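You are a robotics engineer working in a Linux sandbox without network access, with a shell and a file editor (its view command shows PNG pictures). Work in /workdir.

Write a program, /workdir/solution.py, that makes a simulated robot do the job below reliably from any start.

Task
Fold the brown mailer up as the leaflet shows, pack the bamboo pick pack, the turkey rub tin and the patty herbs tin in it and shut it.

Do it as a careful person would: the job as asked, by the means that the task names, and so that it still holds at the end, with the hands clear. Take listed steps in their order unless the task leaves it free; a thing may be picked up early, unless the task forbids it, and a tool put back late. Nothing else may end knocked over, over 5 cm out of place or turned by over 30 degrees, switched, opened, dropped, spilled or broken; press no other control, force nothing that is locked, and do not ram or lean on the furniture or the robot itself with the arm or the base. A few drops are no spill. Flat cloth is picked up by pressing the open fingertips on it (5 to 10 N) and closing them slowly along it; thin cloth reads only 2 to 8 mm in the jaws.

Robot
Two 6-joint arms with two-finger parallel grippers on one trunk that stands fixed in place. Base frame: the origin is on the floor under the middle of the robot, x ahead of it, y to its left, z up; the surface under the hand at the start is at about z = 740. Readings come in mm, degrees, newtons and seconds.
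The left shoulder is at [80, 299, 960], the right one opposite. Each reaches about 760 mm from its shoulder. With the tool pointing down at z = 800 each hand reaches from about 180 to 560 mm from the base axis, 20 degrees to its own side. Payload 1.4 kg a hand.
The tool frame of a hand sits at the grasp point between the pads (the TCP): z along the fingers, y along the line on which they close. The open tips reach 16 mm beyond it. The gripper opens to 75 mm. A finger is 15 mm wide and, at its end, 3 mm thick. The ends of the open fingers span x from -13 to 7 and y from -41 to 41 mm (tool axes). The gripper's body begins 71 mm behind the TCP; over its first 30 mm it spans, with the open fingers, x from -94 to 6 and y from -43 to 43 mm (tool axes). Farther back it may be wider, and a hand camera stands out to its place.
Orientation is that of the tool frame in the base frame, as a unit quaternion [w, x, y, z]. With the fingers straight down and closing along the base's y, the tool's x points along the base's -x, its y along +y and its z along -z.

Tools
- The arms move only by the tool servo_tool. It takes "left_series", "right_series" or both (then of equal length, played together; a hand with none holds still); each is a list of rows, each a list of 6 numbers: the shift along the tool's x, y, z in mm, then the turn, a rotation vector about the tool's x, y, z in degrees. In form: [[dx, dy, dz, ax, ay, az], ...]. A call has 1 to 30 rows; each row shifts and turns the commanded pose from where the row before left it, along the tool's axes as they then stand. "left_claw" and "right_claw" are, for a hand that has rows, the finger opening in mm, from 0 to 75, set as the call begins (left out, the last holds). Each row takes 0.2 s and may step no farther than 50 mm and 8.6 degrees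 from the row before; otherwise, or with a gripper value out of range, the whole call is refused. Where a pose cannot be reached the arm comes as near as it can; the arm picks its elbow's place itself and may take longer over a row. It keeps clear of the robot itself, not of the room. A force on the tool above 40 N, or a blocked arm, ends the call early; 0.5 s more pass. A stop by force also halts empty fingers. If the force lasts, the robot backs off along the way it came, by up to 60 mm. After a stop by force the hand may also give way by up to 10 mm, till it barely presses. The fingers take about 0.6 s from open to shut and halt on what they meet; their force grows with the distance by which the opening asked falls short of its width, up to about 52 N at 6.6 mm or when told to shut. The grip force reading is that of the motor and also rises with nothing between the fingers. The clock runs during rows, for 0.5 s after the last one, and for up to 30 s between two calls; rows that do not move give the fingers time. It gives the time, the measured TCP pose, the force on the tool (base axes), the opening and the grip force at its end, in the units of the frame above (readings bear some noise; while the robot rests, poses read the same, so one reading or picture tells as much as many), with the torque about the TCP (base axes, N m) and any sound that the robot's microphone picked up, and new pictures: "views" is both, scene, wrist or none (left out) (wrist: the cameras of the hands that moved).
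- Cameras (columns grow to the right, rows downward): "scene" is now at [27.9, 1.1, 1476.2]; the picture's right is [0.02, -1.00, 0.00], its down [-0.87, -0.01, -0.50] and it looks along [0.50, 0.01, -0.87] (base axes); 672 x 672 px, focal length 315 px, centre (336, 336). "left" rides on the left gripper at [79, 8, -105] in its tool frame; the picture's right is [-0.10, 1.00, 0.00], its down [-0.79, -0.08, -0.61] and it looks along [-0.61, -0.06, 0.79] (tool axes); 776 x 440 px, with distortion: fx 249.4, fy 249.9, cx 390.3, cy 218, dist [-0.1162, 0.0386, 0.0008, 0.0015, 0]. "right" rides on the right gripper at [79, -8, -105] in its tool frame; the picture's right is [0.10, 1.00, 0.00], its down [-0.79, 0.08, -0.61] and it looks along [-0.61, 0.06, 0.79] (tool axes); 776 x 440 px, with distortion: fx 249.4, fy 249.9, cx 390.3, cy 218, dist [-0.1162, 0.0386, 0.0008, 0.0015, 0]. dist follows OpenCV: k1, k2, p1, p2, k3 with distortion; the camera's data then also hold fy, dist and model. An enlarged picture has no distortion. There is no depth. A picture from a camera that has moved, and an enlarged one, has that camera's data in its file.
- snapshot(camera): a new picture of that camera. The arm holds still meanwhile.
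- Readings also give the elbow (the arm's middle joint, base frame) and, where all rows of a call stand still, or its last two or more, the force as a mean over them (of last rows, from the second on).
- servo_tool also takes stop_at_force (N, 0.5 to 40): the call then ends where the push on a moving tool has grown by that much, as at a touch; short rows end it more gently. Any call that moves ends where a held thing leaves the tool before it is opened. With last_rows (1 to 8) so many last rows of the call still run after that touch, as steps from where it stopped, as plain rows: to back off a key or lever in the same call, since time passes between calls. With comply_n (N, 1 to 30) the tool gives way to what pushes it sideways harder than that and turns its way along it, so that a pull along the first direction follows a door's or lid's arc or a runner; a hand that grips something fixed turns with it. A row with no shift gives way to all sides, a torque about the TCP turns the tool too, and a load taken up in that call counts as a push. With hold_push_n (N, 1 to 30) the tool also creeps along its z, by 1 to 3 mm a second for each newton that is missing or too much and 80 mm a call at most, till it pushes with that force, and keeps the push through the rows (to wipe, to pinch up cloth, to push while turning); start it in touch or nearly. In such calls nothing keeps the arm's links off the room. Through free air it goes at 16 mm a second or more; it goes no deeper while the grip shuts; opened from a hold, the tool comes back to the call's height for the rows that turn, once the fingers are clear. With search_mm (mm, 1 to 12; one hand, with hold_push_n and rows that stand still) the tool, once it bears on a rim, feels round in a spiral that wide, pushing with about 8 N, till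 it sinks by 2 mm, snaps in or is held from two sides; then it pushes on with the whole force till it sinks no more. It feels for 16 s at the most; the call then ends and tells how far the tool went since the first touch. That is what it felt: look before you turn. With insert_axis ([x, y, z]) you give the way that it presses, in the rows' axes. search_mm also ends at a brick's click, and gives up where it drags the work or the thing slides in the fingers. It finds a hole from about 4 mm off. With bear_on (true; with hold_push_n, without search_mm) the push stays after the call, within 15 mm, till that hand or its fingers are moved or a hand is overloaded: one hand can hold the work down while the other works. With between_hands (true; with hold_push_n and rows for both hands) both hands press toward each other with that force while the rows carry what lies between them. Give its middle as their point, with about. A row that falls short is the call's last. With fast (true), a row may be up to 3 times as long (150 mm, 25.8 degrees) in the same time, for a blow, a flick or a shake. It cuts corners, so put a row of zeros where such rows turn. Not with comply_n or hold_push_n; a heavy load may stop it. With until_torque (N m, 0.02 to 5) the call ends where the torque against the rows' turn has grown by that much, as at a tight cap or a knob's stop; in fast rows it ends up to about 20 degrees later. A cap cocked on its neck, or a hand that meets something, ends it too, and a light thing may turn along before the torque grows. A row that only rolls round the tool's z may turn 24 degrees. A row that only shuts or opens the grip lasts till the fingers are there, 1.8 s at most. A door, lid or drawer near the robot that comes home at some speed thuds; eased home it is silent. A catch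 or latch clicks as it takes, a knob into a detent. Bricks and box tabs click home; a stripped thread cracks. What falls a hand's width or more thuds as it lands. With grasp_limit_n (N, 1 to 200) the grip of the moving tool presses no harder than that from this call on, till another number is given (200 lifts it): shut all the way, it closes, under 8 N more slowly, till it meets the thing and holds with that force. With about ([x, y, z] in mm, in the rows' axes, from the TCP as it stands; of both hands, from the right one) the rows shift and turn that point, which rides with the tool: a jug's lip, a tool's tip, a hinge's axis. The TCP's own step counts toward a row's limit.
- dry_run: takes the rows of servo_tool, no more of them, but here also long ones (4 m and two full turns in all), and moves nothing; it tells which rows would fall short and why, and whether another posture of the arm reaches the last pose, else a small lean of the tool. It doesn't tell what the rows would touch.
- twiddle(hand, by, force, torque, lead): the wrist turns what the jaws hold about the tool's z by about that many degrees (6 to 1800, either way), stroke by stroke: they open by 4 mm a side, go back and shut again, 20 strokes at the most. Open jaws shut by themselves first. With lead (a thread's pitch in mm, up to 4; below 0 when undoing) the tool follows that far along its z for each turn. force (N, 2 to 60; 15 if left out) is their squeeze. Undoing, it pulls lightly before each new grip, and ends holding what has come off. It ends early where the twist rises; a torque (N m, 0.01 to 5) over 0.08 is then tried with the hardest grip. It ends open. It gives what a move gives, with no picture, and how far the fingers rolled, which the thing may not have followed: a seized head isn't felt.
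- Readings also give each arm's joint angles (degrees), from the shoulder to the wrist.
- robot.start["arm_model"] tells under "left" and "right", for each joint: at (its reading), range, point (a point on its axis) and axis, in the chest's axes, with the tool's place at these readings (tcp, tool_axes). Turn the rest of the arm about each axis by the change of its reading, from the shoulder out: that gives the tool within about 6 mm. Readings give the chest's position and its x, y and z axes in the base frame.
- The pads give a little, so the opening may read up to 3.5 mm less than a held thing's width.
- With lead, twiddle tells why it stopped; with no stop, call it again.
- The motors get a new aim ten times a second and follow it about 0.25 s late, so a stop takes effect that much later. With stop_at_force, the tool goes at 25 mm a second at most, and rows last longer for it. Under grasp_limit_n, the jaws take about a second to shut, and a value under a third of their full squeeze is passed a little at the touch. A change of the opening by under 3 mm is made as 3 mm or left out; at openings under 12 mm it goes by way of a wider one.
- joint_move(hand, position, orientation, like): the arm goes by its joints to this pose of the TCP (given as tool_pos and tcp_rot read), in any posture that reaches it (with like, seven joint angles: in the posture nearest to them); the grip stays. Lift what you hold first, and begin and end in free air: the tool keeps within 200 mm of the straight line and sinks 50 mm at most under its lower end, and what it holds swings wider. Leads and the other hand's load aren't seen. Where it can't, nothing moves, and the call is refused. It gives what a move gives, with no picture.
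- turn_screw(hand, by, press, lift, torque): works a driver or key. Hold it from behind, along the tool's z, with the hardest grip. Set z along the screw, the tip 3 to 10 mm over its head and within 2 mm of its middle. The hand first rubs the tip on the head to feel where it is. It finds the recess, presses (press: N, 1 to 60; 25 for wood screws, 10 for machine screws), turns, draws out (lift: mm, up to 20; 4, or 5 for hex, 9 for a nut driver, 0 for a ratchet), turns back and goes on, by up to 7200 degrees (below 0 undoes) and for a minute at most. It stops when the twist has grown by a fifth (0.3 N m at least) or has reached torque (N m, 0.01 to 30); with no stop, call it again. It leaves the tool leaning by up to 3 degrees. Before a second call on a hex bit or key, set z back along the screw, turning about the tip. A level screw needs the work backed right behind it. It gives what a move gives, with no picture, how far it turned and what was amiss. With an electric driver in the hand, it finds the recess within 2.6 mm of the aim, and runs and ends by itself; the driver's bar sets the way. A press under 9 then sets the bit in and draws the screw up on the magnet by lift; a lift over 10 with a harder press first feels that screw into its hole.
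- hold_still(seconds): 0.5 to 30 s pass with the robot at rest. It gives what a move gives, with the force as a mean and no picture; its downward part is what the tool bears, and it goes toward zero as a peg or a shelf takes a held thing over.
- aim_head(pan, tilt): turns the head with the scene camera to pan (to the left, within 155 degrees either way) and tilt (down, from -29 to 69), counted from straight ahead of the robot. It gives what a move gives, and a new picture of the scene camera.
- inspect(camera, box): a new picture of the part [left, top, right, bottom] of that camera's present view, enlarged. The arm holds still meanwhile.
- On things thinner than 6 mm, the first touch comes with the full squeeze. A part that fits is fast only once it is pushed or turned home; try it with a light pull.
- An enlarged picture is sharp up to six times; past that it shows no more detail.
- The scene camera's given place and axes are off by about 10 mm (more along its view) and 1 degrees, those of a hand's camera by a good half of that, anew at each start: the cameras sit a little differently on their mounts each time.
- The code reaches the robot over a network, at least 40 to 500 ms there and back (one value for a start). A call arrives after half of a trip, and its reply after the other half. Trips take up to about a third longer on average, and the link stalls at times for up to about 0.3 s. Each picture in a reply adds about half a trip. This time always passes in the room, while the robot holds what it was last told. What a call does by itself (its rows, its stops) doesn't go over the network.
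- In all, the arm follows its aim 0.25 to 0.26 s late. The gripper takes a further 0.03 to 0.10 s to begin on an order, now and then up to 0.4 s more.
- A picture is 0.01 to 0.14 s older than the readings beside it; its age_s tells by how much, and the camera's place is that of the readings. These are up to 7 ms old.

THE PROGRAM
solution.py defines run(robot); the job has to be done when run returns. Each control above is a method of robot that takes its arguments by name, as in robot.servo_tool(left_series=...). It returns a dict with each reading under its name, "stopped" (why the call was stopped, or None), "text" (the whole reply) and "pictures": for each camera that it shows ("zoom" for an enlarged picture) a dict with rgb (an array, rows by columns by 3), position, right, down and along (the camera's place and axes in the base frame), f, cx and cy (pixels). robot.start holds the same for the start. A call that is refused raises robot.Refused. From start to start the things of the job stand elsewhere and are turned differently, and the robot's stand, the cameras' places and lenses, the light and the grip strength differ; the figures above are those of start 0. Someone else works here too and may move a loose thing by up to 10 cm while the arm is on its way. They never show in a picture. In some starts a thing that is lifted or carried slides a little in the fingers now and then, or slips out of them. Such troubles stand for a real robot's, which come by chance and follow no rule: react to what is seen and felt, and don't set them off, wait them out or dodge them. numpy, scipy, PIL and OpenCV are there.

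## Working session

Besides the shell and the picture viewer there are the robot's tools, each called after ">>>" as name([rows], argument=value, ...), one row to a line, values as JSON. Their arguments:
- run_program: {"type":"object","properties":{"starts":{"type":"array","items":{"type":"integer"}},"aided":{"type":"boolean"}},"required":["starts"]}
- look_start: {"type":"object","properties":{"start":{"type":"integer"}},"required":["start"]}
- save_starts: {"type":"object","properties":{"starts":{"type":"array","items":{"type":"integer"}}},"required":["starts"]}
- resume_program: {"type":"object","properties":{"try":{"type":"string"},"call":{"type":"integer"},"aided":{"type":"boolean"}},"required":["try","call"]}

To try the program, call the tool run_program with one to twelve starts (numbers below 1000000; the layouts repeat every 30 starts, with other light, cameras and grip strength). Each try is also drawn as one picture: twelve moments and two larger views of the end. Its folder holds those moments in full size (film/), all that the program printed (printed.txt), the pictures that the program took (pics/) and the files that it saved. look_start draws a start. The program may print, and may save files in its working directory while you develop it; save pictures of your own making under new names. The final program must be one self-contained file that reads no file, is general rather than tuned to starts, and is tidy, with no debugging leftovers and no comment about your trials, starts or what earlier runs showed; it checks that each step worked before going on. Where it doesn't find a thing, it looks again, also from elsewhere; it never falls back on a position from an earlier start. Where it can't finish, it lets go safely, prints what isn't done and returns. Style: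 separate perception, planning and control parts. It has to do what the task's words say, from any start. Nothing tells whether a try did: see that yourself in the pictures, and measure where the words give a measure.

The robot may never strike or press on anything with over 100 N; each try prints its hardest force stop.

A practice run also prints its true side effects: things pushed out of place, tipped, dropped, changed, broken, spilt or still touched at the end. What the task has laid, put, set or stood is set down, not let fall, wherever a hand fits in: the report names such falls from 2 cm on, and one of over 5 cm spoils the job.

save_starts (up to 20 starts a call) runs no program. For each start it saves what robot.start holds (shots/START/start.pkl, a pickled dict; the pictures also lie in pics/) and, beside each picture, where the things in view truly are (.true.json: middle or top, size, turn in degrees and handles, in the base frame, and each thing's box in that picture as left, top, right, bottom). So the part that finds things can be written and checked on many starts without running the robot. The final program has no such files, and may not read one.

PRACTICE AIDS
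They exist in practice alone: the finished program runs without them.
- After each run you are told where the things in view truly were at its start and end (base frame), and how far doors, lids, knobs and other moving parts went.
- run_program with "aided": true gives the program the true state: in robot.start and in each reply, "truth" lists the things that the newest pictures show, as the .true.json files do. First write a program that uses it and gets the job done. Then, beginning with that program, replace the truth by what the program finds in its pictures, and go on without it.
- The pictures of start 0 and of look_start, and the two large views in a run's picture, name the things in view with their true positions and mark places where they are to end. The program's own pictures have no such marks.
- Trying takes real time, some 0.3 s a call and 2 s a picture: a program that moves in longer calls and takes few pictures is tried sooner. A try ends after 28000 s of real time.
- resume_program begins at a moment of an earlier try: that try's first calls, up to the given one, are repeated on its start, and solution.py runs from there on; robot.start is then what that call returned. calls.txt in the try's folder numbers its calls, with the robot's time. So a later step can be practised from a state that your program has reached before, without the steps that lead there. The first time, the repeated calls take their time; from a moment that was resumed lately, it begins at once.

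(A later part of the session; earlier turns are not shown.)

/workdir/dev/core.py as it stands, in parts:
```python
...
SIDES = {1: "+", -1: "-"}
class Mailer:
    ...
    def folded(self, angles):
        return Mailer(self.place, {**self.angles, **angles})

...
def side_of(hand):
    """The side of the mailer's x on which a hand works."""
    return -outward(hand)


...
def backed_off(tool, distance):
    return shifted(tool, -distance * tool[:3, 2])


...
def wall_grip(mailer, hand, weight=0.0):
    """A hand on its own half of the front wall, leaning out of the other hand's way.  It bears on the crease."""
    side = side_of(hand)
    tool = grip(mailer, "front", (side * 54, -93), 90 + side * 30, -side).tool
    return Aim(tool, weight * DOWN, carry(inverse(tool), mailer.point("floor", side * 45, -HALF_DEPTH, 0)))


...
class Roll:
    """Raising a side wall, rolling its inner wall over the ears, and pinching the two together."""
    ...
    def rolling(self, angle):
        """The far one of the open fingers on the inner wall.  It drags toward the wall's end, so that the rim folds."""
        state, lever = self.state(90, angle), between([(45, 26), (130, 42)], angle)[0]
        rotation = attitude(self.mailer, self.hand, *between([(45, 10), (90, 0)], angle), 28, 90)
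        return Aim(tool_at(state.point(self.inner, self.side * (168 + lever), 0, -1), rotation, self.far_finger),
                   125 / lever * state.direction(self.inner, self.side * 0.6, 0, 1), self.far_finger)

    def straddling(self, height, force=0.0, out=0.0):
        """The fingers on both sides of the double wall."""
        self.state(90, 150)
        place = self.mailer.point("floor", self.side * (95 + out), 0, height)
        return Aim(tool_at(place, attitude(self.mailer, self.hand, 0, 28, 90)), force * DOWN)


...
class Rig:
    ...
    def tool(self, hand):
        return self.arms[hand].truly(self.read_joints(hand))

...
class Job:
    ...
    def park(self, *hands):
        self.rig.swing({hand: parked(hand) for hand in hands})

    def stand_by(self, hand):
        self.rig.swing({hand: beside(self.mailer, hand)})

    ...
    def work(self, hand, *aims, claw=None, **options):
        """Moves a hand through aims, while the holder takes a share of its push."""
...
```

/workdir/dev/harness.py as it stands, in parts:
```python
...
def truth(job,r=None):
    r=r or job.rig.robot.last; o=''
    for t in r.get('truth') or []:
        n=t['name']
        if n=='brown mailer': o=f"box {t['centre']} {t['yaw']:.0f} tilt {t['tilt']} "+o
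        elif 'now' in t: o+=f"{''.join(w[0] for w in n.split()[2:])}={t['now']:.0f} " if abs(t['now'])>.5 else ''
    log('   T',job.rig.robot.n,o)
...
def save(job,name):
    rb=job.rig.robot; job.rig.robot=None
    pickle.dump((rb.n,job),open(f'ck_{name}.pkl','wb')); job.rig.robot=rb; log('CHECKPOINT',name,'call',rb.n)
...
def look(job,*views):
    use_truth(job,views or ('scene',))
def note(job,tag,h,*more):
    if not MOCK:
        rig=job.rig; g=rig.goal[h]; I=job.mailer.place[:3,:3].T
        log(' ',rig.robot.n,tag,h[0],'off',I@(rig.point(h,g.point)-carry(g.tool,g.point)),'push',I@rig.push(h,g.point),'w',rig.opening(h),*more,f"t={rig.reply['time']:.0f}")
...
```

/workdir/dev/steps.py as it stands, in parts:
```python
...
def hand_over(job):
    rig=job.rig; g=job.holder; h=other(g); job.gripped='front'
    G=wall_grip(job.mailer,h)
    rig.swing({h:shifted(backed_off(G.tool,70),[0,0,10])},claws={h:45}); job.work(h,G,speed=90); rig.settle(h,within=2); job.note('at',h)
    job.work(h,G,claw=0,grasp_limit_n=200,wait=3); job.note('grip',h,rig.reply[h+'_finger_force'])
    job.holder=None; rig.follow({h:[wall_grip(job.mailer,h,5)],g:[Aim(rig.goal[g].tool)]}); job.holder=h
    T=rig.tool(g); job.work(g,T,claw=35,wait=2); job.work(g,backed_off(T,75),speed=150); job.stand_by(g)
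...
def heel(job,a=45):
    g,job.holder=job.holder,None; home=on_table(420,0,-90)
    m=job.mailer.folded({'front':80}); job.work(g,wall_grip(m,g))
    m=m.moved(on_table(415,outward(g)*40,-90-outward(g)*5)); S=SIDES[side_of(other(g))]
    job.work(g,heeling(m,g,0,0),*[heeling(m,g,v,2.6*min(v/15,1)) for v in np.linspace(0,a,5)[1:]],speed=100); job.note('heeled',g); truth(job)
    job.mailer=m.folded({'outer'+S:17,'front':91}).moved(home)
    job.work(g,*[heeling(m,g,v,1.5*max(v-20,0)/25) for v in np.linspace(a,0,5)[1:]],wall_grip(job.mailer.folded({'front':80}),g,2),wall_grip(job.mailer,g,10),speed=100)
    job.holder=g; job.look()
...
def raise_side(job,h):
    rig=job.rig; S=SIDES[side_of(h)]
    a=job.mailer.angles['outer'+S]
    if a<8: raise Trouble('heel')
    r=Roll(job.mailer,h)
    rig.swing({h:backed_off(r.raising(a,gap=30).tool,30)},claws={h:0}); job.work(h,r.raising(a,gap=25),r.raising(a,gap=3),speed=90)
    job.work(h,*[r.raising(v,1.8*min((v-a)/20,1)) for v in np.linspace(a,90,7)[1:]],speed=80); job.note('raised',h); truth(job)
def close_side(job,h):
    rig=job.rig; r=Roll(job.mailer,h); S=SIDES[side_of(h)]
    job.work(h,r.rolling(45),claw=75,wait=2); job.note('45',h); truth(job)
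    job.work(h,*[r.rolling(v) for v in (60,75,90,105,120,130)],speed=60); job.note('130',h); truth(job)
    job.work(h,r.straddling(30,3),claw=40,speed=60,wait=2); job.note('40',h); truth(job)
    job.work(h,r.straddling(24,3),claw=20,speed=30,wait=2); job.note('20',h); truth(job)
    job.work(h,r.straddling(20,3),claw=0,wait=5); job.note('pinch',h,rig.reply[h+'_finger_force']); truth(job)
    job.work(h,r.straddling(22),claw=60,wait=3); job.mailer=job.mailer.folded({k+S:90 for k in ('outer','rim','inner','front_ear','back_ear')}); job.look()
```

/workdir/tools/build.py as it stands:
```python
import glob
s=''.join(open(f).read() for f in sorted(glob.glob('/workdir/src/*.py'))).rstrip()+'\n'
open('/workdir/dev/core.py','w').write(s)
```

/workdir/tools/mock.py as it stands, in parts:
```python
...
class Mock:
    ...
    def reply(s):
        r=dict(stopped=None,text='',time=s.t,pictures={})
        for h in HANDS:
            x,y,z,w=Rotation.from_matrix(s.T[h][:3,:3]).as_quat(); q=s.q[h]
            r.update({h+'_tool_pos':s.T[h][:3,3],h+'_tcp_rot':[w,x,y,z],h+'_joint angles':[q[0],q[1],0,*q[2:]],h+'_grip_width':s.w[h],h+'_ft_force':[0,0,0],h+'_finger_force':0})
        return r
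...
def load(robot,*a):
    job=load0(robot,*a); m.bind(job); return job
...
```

>>> resume_program(try="039_start14", call=111, aided=true)

```text
start 14: the program ran to its end; ended at 353 s after 91 calls; force stops 0; side effects: kit front is still touched; kit right inner is still touched; picture: runs/054_start14/film.png
truly, at the start (base frame, mm): brown mailer middle [439.0, 76.0, 741.0], turned -91.0 degrees; bamboo pick pack middle [556.0, -266.0, 749.0], turned -41.0 degrees; brown mailer inside top [443.0, 76.0, 743.0], turned -91.0 degrees; turkey rub tin middle [604.0, 272.0, 750.0], turned 77.0 degrees; patty herbs tin middle [692.0, 356.0, 750.0], turned 65.0 degrees; brown mailer right front ear middle [350.0, -42.0, 741.0], turned to -0.0 degrees (shut 90.0, open 0.0); brown mailer left inner wall middle [444.0, 275.0, 741.0], turned to 0.0 degrees (shut 90.0, open 0.0); brown mailer left front ear middle [356.0, 198.0, 741.0], turned to -0.0 degrees (shut 90.0, open 0.0); brown mailer left wall top middle [443.0, 241.0, 741.0], turned to 0.0 degrees (shut 90.0, open 0.0); brown mailer right inner wall middle [434.0, -123.0, 741.0], turned to 0.0 degrees (shut 90.0, open 0.0); brown mailer right wall top middle [435.0, -89.0, 741.0], turned to 0.0 degrees (shut 90.0, open 0.0); brown mailer left outer wall middle [443.0, 206.0, 741.0], turned to -0.0 degrees (shut 90.0, open 0.0); brown mailer right outer wall middle [436.0, -54.0, 741.0], turned to -0.0 degrees (shut 90.0, open 0.0); brown mailer front wall middle [352.0, 78.0, 741.0], turned to -0.0 degrees (shut 90.0, open 0.0); brown mailer left back ear middle [529.0, 194.0, 741.0], turned to 0.0 degrees (shut 90.0, open 0.0); brown mailer right back ear middle [523.0, -46.0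, 741.0], turned to 0.0 degrees (shut 90.0, open 0.0)
truly, at the end (base frame, mm): brown mailer middle [437.0, 9.0, 741.0], turned -88.0 degrees; bamboo pick pack middle [624.0, -244.0, 749.0], turned -102.0 degrees; brown mailer inside top [441.0, 9.0, 743.0], turned -88.0 degrees; turkey rub tin middle [538.0, 261.0, 750.0], turned 79.0 degrees; patty herbs tin middle [692.0, 356.0, 750.0], turned 65.0 degrees; brown mailer right outer wall middle [440.0, -91.0, 773.0], turned to 87.0 degrees (shut 90.0, open 0.0); brown mailer right inner wall middle [439.0, -67.0, 783.0], turned to 77.3 degrees (shut 90.0, open 0.0); brown mailer right wall top middle [440.0, -89.0, 806.0], turned to 68.3 degrees (shut 90.0, open 0.0); brown mailer right front ear middle [408.0, -87.0, 772.0], turned to 89.3 degrees (shut 90.0, open 0.0); brown mailer left front ear middle [403.0, 105.0, 772.0], turned to 85.8 degrees (shut 90.0, open 0.0); brown mailer front wall middle [381.0, 8.0, 773.0], turned to 89.9 degrees (shut 90.0, open 0.0); brown mailer left back ear middle [469.0, 108.0, 773.0], turned to 82.4 degrees (shut 90.0, open 0.0); brown mailer left outer wall middle [434.0, 139.0, 742.0], turned to 0.4 degrees (shut 90.0, open 0.0); brown mailer back wall middle [496.0, 11.0, 773.0], turned to 86.0 degrees (shut 90.0, open 0.0); brown mailer right lid wing middle [518.0, -99.0, 857.0], turned to 0.0 degrees (shut 90.0, open 0.0); brown mailer left wall top middle [433.0, 174.0, 742.0], turned to 0.0 degrees (shut 90.0, open 0.0)
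truly, parts that move: brown mailer right front ear turns from 90 (shut) to 0 (open) degrees: -0 at the start, -0 to 161.4 on the way, 89.3 at the end; brown mailer left inner wall turns from 90 (shut) to 0 (open) degrees: 0 at the start, 0 to 0 on the way, -0 at the end; brown mailer left front ear turns from 90 (shut) to 0 (open) degrees: -0 at the start, -0 to 166.3 on the way, 85.8 at the end; brown mailer left wall top turns from 90 (shut) to 0 (open) degrees: 0 at the start, 0 to 0 on the way, 0 at the end; brown mailer right inner wall turns from 90 (shut) to 0 (open) degrees: 0 at the start, 0 to 110.6 on the way, 77.3 at the end; brown mailer right wall top turns from 90 (shut) to 0 (open) degrees: 0 at the start, 0 to 97.8 on the way, 68.3 at the end; brown mailer left outer wall turns from 90 (shut) to 0 (open) degrees: -0 at the start, -0 to 1.1 on the way, 0.4 at the end; brown mailer right outer wall turns from 90 (shut) to 0 (open) degrees: -0 at the start, -0 to 90.4 on the way, 87 at the end
```

```bash
cd /workdir; cut -c1-190 runs/054_start14/log.txt
```

```text
  112 114 l off [-2.3  0.3 -7.1] push [ 2.9  0.3 -5.7] w 2.4 t=181
   T 116 [396.2 -87.3] -85.5  wing-=-8 back_ear-=-1 lid=7 tuck=-1
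  118 touch r off [ 0.7 -0.8  0.3] push [-0.2  0.3 -0.3] w 0.0 t=191
F 30.10012435514559
  119 155 r off [ 1.8 -7.6 -6.6] push [  0.2  -4.7 -24.9] w 0.0 t=197
  119 155 l off [ 0.5 -0.4  1.6] push [ 1.3  0.3 -1.8] w 2.4 t=197
   T 119 box [409.0, -83.0, 741.0] -85 tilt 0 llw=-13 rbe=-40 bw=152 l=-3 lbe=-40 
  120 lid r off [ 2.2 -9.2 -9.5] push [  0.4  -4.7 -23.6] w 0.0 t=198
  120 lid l off [-2.4  1.5 -3.2] push [ 2.8  2.9 -1.8] w 2.4 t=198
   T 121 [394.4 -88.3] -85.6  wing-=-8 back_ear+=-58 back=157 lid=-36 back_ear-=-58
   T 125 box [407.0, -91.0, 743.0] -87 tilt 1 llw=3 lbe=-29 l=-18 low=1 tf=-1 bw=106 
CHECKPOINT over call 125
   T 127 [437.7 -35.6] -61.0 tilt 23 wing-=13 back_ear-=-6 lid=-14 tuck=-1 outer-=1 back=75
CHECKPOINT vee call 127
tilt 22.955907866456254
  129 at r off [ 0.  -1.   0.8] push [-0.8  2.3 -0.3] w 71.8 t=214
   T 129 box [452.0, -29.0, 765.0] -60 tilt 23 llw=13 lbe=-6 l=-14 tf=-1 low=1 bw=75 
  130 grip r off [-0.3  2.3  9.5] push [-0.1  0.5 -0.6] w 2.7 t=220
   T 130 box [454.0, -28.0, 770.0] -60 tilt 30 llw=13 fw=8 lbe=-7 l=-13 tf=-1 low=1 bw=80 
  135 80 r off [ 3.1 -5.1 -6.1] push [-0.5  4.2 -9. ] w 2.7 t=230
   T 136 [419.1  -2.9] -80.6  front=79 back=81 back_ear+=-18 lid=-13
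CHECKPOINT front call 136
  139 swept l off [ 0.9 -6.3  0.6] push [ 0.4 -0.9 -0.7] w 0.0 lag -8 t=239
   T 140 [422.   -6.5] -83.1  front_ear-=166 front=79 back_ear-=-17 back=81 back_ear+=-18
   T 143 [421.4  -6.4] -82.9  front=79 back=81 back_ear+=-18 front_ear-=86 lid=-13
  147 swept l off [-0.6  1.7  0.4] push [ 0.7  1.4 -1. ] w 0.0 lag -2 t=256
   T 148 [420.1  -6.6] -82.3  back_ear-=160 front=79 back=80 front_ear-=86 wing-=2 lid=-13
   T 151 [419.9  -6.6] -82.3  front=79 back=80 back_ear+=-18 front_ear-=86 lid=-13
CHECKPOINT ears1 call 151
  155 at l off [ 0.   0.4 -0.5] push [-0.2 -0.   0.2] w 45.1 t=268
  156 grip l off [-0.5  0.6 -0.8] push [-0.3  0.   0.4] w 2.4 59.5 t=269
   T 163 [425.5   1.9] -97.4  front_ear-=86 front=78 back_ear-=82 back=80 wing-=2 lid=-13
CHECKPOINT swap call 163
  166 swept r off [ 0.5 -8.2  1.8] push [-1.5 -0.9 -1.5] w 0.0 lag -9 t=286
   T 167 [424.9   1.9] -97.5  front_ear+=161 front_ear-=86 front=79 back_ear-=82 back_ear+=-18 back=80
   T 170 [425.1   1.8] -97.5  front_ear-=86 front=79 back_ear-=82 back=80 front_ear+=83 wing-=2 lid=-13
  174 swept r off [3.4 2.4 0.1] push [-0.7  1.5 -1.2] w 0.0 lag -1 t=303
   T 175 [424.2   1.8] -98.0  back_ear+=159 front_ear-=86 front=79 back=79 front_ear+=83 back_ear-=82 lid=-13
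   T 178 [424.3   1.8] -97.9  front_ear-=86 front=79 back_ear-=82 back=79 front_ear+=83 wing-=2 lid=-13
CHECKPOINT ears2 call 178
  181 heeled l off [-2.2 -3.2 -0.6] push [ 0.1  0.5 -3.2] w 2.4 t=315
   T 181 box [429.0, 18.0, 811.0] -94 tilt 45 lfe=86 fw=79 lbe=82 bw=79 rfe=82 llw=2 l=-13 rbe=82 
   T 183 [423.6   3.4] -88.7  front_ear-=86 front=90 back_ear-=82 back=80 front_ear+=82 wing-=2 lid=-13 back_ear+=82
  186 ear r off [1.6 1.2 1.5] push [-0.1  0.4 -0.7] w 2.4 t=327
   T 186 box [437.0, 9.0, 741.0] -88 tilt 0 rbe=82 lfe=86 row=18 rfe=82 fw=90 lbe=82 bw=80 
  187 up r off [-0.2 -1.8  0.7] push [-0.2 -1.5 -4.3] w 2.4 t=328
   T 187 box [437.0, 9.0, 741.0] -89 tilt 0 rbe=88 lfe=86 rfe=82 row=18 fw=90 lbe=82 bw=92 
   T 192 [423.2   3.2] -89.2  front_ear-=86 front=90 back_ear-=82 back=90 wing-=2 lid=-13 front_ear+=82
CHECKPOINT ready call 192
  195 raised r off [-2.4 -2.9  2. ] push [-1.6  0.5 -0.9] w 0.0 t=341
   T 195 box [437.0, 9.0, 741.0] -89 tilt 0 riw=6 lfe=86 rwt=7 fw=90 row=86 rfe=89 rbe=89 lbe=82 
  196 45 r off [-19.6   0.4  14.6] push [-3.5  1.5 -4.1] w 74.8 t=343
   T 196 box [437.0, 9.0, 741.0] -89 tilt 0 riw=14 rwt=37 lfe=86 fw=90 row=90 rfe=90 rbe=90 lbe=82 
  197 130 r off [ 2.8 -1.   0. ] push [-0.1  0.5 -4.2] w 74.8 t=346
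   T 197 box [437.0, 9.0, 741.0] -89 tilt 0 rwt=93 row=88 riw=40 rfe=89 rbe=89 lfe=86 fw=90 lbe=82 bw=86 
  198 40 r off [-3.5 -3.9 -1.5] push [ 1.   0.4 -2.6] w 40.0 t=347
   T 198 box [437.0, 9.0, 741.0] -89 tilt 0 riw=52 row=89 rfe=89 rwt=98 rbe=90 lfe=86 fw=90 lbe=82 bw=86 
  199 20 r off [-3.1 -4.3  3.2] push [ 0.2  1.8 -5.8] w 21.9 t=348
   T 199 box [437.0, 9.0, 741.0] -89 tilt 0 riw=67 row=89 rfe=90 rwt=95 rbe=89 lfe=86 fw=90 lbe=82 bw=86 
  200 pinch r off [ 0.7 -4.3  6.7] push [-0.7  3.5 -8.6] w 8.4 58.8 t=351
   T 200 box [437.0, 9.0, 741.0] -88 tilt 0 riw=111 row=90 rfe=90 rwt=70 rbe=90 lfe=86 fw=90 lbe=82 bw=86 
   T 202 [423.6   3.8] -89.1  outer+=87 inner+=77 rim+=68 front_ear+=89 back_ear+=89 front_ear-=86 front=90 back_ear-=82 back=86
CHECKPOINT closed call 202
```

```bash
cd /workdir
cat > solution.py <<'EOF'
import sys; sys.path.insert(0,'/workdir/dev')
from steps import *
@quiet
def run(robot):
    job=load(robot,54,'ready'); h='right'; rig=job.rig
    raise_side(job,h); r=Roll(job.mailer,h)
    job.work(h,r.rolling(45),claw=75,wait=2)
    job.work(h,*[r.rolling(v) for v in (60,75,90,105,120,130)],speed=60); job.note('130',h); truth(job)
    job.work(h,r.straddling(30,3),claw=40,speed=60,wait=2)
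    job.work(h,r.straddling(24,3),claw=20,speed=30,wait=2); job.note('20',h); truth(job); save(job,'w20')
    def step(z,f,**k):
        job.work(h,r.straddling(z,f),**k); job.note(str((z,f,k)),h,rig.reply[h+'_finger_force']); truth(job)
    step(24,3,claw=13,wait=4)
    step(24,3,claw=9,wait=5)
    step(20,8,wait=3)
    step(16,14,wait=3)
    step(24,0,wait=1)
    step(24,0,claw=0,wait=5)
    step(24,0,claw=0,grasp_limit_n=5,wait=5)
    step(20,8,wait=3)
    step(16,14,wait=3)
    step(22,0,claw=60,wait=3)
EOF
python3 tools/build.py; python3 tools/mock.py | tail -1
```

```text
mock ok 31 s
```

>>> resume_program(try="054_start14", call=192, aided=true)

```text
start 14: the program ran to its end; ended at 365 s after 17 calls; force stops 0; side effects: kit front is still touched; picture: runs/055_start14/film.png
truly, at the start (base frame, mm): brown mailer middle [439.0, 76.0, 741.0], turned -91.0 degrees; bamboo pick pack middle [556.0, -266.0, 749.0], turned -41.0 degrees; brown mailer inside top [443.0, 76.0, 743.0], turned -91.0 degrees; turkey rub tin middle [604.0, 272.0, 750.0], turned 77.0 degrees; patty herbs tin middle [692.0, 356.0, 750.0], turned 65.0 degrees; brown mailer right front ear middle [350.0, -42.0, 741.0], turned to -0.0 degrees (shut 90.0, open 0.0); brown mailer left inner wall middle [444.0, 275.0, 741.0], turned to 0.0 degrees (shut 90.0, open 0.0); brown mailer left front ear middle [356.0, 198.0, 741.0], turned to -0.0 degrees (shut 90.0, open 0.0); brown mailer left wall top middle [443.0, 241.0, 741.0], turned to 0.0 degrees (shut 90.0, open 0.0); brown mailer right inner wall middle [434.0, -123.0, 741.0], turned to 0.0 degrees (shut 90.0, open 0.0); brown mailer right wall top middle [435.0, -89.0, 741.0], turned to 0.0 degrees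 (shut 90.0, open 0.0); brown mailer left outer wall middle [443.0, 206.0, 741.0], turned to -0.0 degrees (shut 90.0, open 0.0); brown mailer right outer wall middle [436.0, -54.0, 741.0], turned to -0.0 degrees (shut 90.0, open 0.0); brown mailer front wall middle [352.0, 78.0, 741.0], turned to -0.0 degrees (shut 90.0, open 0.0); brown mailer left back ear middle [529.0, 194.0, 741.0], turned to 0.0 degrees (shut 90.0, open 0.0); brown mailer right back ear middle [523.0, -46.0, 741.0], turned to 0.0 degrees (shut 90.0, open 0.0)
truly, at the end (base frame, mm): brown mailer middle [440.0, 9.0, 741.0], turned -89.0 degrees; bamboo pick pack middle [624.0, -244.0, 749.0], turned -102.0 degrees; brown mailer inside top [444.0, 9.0, 743.0], turned -89.0 degrees; turkey rub tin middle [538.0, 261.0, 750.0], turned 79.0 degrees; patty herbs tin middle [692.0, 356.0, 750.0], turned 65.0 degrees; brown mailer right outer wall middle [442.0, -90.0, 773.0], turned to 89.6 degrees (shut 90.0, open 0.0); brown mailer right inner wall middle [441.0, -83.0, 775.0], turned to 98.1 degrees (shut 90.0, open 0.0); brown mailer right front ear middle [410.0, -87.0, 772.0], turned to 89.5 degrees (shut 90.0, open 0.0); brown mailer right wall top middle [442.0, -87.0, 805.0], turned to 81.2 degrees (shut 90.0, open 0.0); brown mailer right back ear middle [474.0, -86.0, 773.0], turned to 89.5 degrees (shut 90.0, open 0.0); brown mailer left front ear middle [406.0, 105.0, 772.0], turned to 85.8 degrees (shut 90.0, open 0.0); brown mailer front wall middle [383.0, 7.0, 773.0], turned to 88.9 degrees (shut 90.0, open 0.0); brown mailer left back ear middle [471.0, 107.0, 773.0], turned to 82.3 degrees (shut 90.0, open 0.0); brown mailer left outer wall middle [437.0, 138.0, 742.0], turned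 to 0.4 degrees (shut 90.0, open 0.0); brown mailer back wall middle [497.0, 10.0, 773.0], turned to 88.0 degrees (shut 90.0, open 0.0); brown mailer right lid wing middle [515.0, -100.0, 858.0], turned to 0.0 degrees (shut 90.0, open 0.0)
truly, parts that move: brown mailer right front ear turns from 90 (shut) to 0 (open) degrees: -0 at the start, -0 to 161.4 on the way, 89.5 at the end; brown mailer left inner wall turns from 90 (shut) to 0 (open) degrees: 0 at the start, 0 to 0 on the way, -0 at the end; brown mailer left front ear turns from 90 (shut) to 0 (open) degrees: -0 at the start, -0 to 166.3 on the way, 85.8 at the end; brown mailer left wall top turns from 90 (shut) to 0 (open) degrees: 0 at the start, 0 to 0 on the way, 0 at the end; brown mailer right inner wall turns from 90 (shut) to 0 (open) degrees: 0 at the start, 0 to 106.5 on the way, 98.1 at the end; brown mailer right wall top turns from 90 (shut) to 0 (open) degrees: 0 at the start, 0 to 97.8 on the way, 81.2 at the end; brown mailer left outer wall turns from 90 (shut) to 0 (open) degrees: -0 at the start, -0 to 1.1 on the way, 0.4 at the end; brown mailer right outer wall turns from 90 (shut) to 0 (open) degrees: -0 at the start, -0 to 90.4 on the way, 89.6 at the end
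```

```bash
cd /workdir; cut -c1-170 runs/055_start14/log.txt
```

```text
  195 raised r off [-2.9 -2.2  3.3] push [-1.7  0.6 -1.3] w 0.0 t=341
   T 195 box [437.0, 9.0, 741.0] -89 tilt 0 riw=6 lfe=86 rwt=7 fw=90 row=86 rfe=89 lbe=82 rbe=89 
  197 130 r off [ 2.9 -1.7 -1. ] push [ 0.1  0.1 -3.7] w 74.8 t=346
   T 197 box [437.0, 9.0, 741.0] -89 tilt 0 rwt=94 row=88 riw=39 rfe=89 rbe=89 lfe=86 fw=90 lbe=82 bw=86 
  199 20 r off [-3.1 -4.3  4.9] push [ 0.   2.7 -7. ] w 21.6 t=348
   T 199 box [437.0, 9.0, 741.0] -89 tilt 0 riw=64 row=89 rwt=97 rfe=90 rbe=89 lfe=86 fw=90 lbe=82 bw=86 
CHECKPOINT w20 call 199
  200 (24, 3, {'claw': 13, 'wait': 4}) r off [-3.1 -4.9  5. ] push [ 0.3  3.1 -7.2] w 18.1 55.7 t=350
   T 200 box [437.0, 9.0, 741.0] -89 tilt 0 riw=82 row=90 rwt=84 rfe=90 rbe=90 lfe=86 fw=90 lbe=82 bw=86 
  201 (24, 3, {'claw': 9, 'wait': 5}) r off [-3.  -4.9  5. ] push [ 0.3  3.1 -7.2] w 17.6 52.2 t=352
   T 201 box [437.0, 9.0, 741.0] -89 tilt 0 riw=85 row=90 rwt=82 rfe=90 rbe=90 lfe=86 fw=90 lbe=82 bw=86 
  202 (20, 8, {'wait': 3}) r off [-2.7 -5.7  7.6] push [ -0.2   4.1 -14.2] w 16.5 46.5 t=354
   T 202 box [437.0, 9.0, 741.0] -89 tilt 0 riw=90 row=90 rwt=78 rfe=90 rbe=90 lfe=86 fw=90 lbe=82 bw=86 
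  203 (16, 14, {'wait': 3}) r off [-3.5 -7.9  9.6] push [ -0.9   5.4 -22.3] w 16.2 44.4 t=355
   T 203 box [437.0, 9.0, 741.0] -89 tilt 0 riw=91 row=90 rwt=77 rfe=90 rbe=90 lfe=86 fw=90 lbe=82 bw=86 
  204 (24, 0, {'wait': 1}) r off [-2.5 -4.1  6.4] push [-0.1  3.7 -5.1] w 14.9 36.5 t=357
   T 204 box [437.0, 9.0, 741.0] -89 tilt 0 riw=96 row=90 rwt=74 rfe=90 rbe=90 lfe=86 fw=90 lbe=82 bw=86 
  205 (24, 0, {'claw': 0, 'wait': 5}) r off [ 1.3 -2.2  6.5] push [-1.  3. -5.] w 8.4 54.6 t=358
   T 205 box [440.0, 9.0, 742.0] -89 tilt 0 riw=106 row=90 rwt=74 rfe=90 rbe=90 lfe=86 fw=89 lbe=82 bw=86 
  206 (24, 0, {'claw': 0, 'grasp_limit_n': 5, 'wait': 5}) r off [ 1.4 -2.   6.4] push [-1.1  3.  -4.9] w 9.2 6.6 t=360
   T 206 box [440.0, 9.0, 741.0] -89 tilt 0 riw=106 row=90 rwt=74 rfe=90 rbe=90 lfe=86 fw=89 lbe=82 bw=86 
  sound 207 ['heard: click, click']
  207 (20, 8, {'wait': 3}) r off [ 0.8 -3.4  4.3] push [ -0.6   2.  -11.7] w 9.5 6.8 t=362
   T 207 box [440.0, 9.0, 741.0] -89 tilt 0 riw=100 row=90 rfe=90 rwt=80 rbe=90 lfe=86 fw=89 lbe=82 bw=88 
  208 (16, 14, {'wait': 3}) r off [ 2.4 -8.3 -6.3] push [  0.5   0.1 -12.4] w 9.5 7.1 t=364
   T 208 box [440.0, 9.0, 741.0] -89 tilt 0 row=90 riw=99 rfe=90 rwt=81 rbe=90 lfe=86 fw=89 lbe=82 bw=88 
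  209 (22, 0, {'claw': 60, 'wait': 3}) r off [ 2.2 -3.2 -0.6] push [-0.3  0.8 -0.7] w 60.5 0.1 t=365
   T 209 box [440.0, 9.0, 741.0] -89 tilt 0 row=90 riw=98 rfe=90 rwt=81 rbe=90 lfe=86 fw=89 lbe=82 bw=88 
```

```bash
cd /workdir
python3 - <<'EOF'
s=open('dev/steps.py').read()
a=s.index("def close_side")
s=s[:a]+'''def close_side(job,h):
    rig=job.rig; r=Roll(job.mailer,h); S=SIDES[side_of(h)]
    job.work(h,r.rolling(45),claw=75,wait=2); job.note('45',h); truth(job)
    job.work(h,*[r.rolling(v) for v in (60,75,90,105,120,130)],speed=60); job.note('130',h); truth(job)
    job.work(h,r.straddling(30,3),claw=40,speed=60,wait=2); job.note('40',h); truth(job)
    job.work(h,r.straddling(24,2),claw=25,speed=30,wait=1); job.note('25',h); truth(job)
    job.work(h,r.straddling(30,-1),claw=0,speed=20,wait=5); job.note('pinch',h,rig.reply[h+'_finger_force']); truth(job)
    job.work(h,r.straddling(28,0),claw=0,grasp_limit_n=5,wait=3); job.note('light',h,rig.reply[h+'_finger_force']); truth(job)
    for z,f in ((22,9),(16,14)):
        job.work(h,r.straddling(z,f),wait=3); job.note('press',h,[k for k in rig.reply if 'left' not in k and 'right' not in k]); truth(job)
        if 'click' in rig.reply['text']: break
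    job.work(h,r.straddling(22),claw=35,grasp_limit_n=200,wait=3); job.mailer=job.mailer.folded({k+S:90 for k in ('outer','rim','inner','front_ear','back_ear')}); truth(job)
    job.work(h,backed_off(r.straddling(22).tool,20),r.straddling(95),speed=150); job.stand_by(h); job.look()
'''
open('dev/steps.py','w').write(s)
EOF
cat > solution.py <<'EOF'
import sys; sys.path.insert(0,'/workdir/dev')
from steps import *
@quiet
def run(robot):
    job=load(robot,54,'ready')
    raise_side(job,'right'); close_side(job,'right'); save(job,'side1')
    hand_over(job); job.park('left'); heel(job); save(job,'heeled2')
    raise_side(job,'left'); close_side(job,'left'); save(job,'side2')
    g,job.holder=job.holder,None; job.work(g,wall_grip(job.mailer.folded({'front':88}),g)); T=job.rig.tool(g); job.work(g,T,claw=30,wait=2); job.work(g,backed_off(T,75),speed=150); job.stand_by(g); job.look(); save(job,'box')
EOF
python3 tools/build.py; python3 tools/mock.py
```

```text
194 run:6>raise_side:63 r:inner+=2f+
195 run:6>raise_side:64 r:inner+=-2f+
199 run:6>close_side:70 r:front_ear+=4f-
200 run:6>close_side:71 r:front_ear+=-2f-
201 run:6>close_side:72 r:back_ear+=4f- r:front_ear+=-2f-
202 run:6>close_side:74 r:back_ear+=0f- r:front_ear+=-2f-
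203 run:6>close_side:74 r:back_ear+=-1f- r:front_ear+=-2f-
208 run:7>hand_over:37  GAP=18
209 run:7>hand_over:38  GAP=18
210 run:7>hand_over:39  GAP=18
211 run:7>hand_over:40  GAP=18
219 run:8>raise_side:63 l:inner-=2f-
220 run:8>raise_side:64 l:inner-=-2f-
224 run:8>close_side:70 l:back_ear-=4f+
225 run:8>close_side:71 l:front_ear-=-2f+
226 run:8>close_side:72 l:back_ear-=5f+ l:front_ear-=-2f+
227 run:8>close_side:74 l:back_ear-=-2f+ l:front_ear-=-2f+
228 run:8>close_side:74 l:back_ear-=-2f+ l:front_ear-=-2f+
mock ok 80 s
```

```bash
cd /workdir; ls src dev tools; wc -l src/*.py dev/*.py solution.py
```

```text
dev:
__pycache__
card0.py
core.py
exp_back.py
harness.py
kin.py
lib0.py
old
opt.py
steps.py
vis.py

src:
00_head.py
10_geometry.py
20_mailer.py
22_arm.py
30_camera.py
32_blank.py
40_plan.py
50_control.py
60_job.py

tools:
build.py
mock.py
mock_check.py
mont.py
    17 src/00_head.py
   102 src/10_geometry.py
   110 src/20_mailer.py
   100 src/22_arm.py
    83 src/30_camera.py
   158 src/32_blank.py
   253 src/40_plan.py
   177 src/50_control.py
   115 src/60_job.py
    54 dev/card0.py
  1113 dev/core.py
    23 dev/exp_back.py
    98 dev/harness.py
    30 dev/kin.py
    45 dev/lib0.py
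    64 dev/opt.py
    77 dev/steps.py
    80 dev/vis.py
     9 solution.py
  2708 total
```

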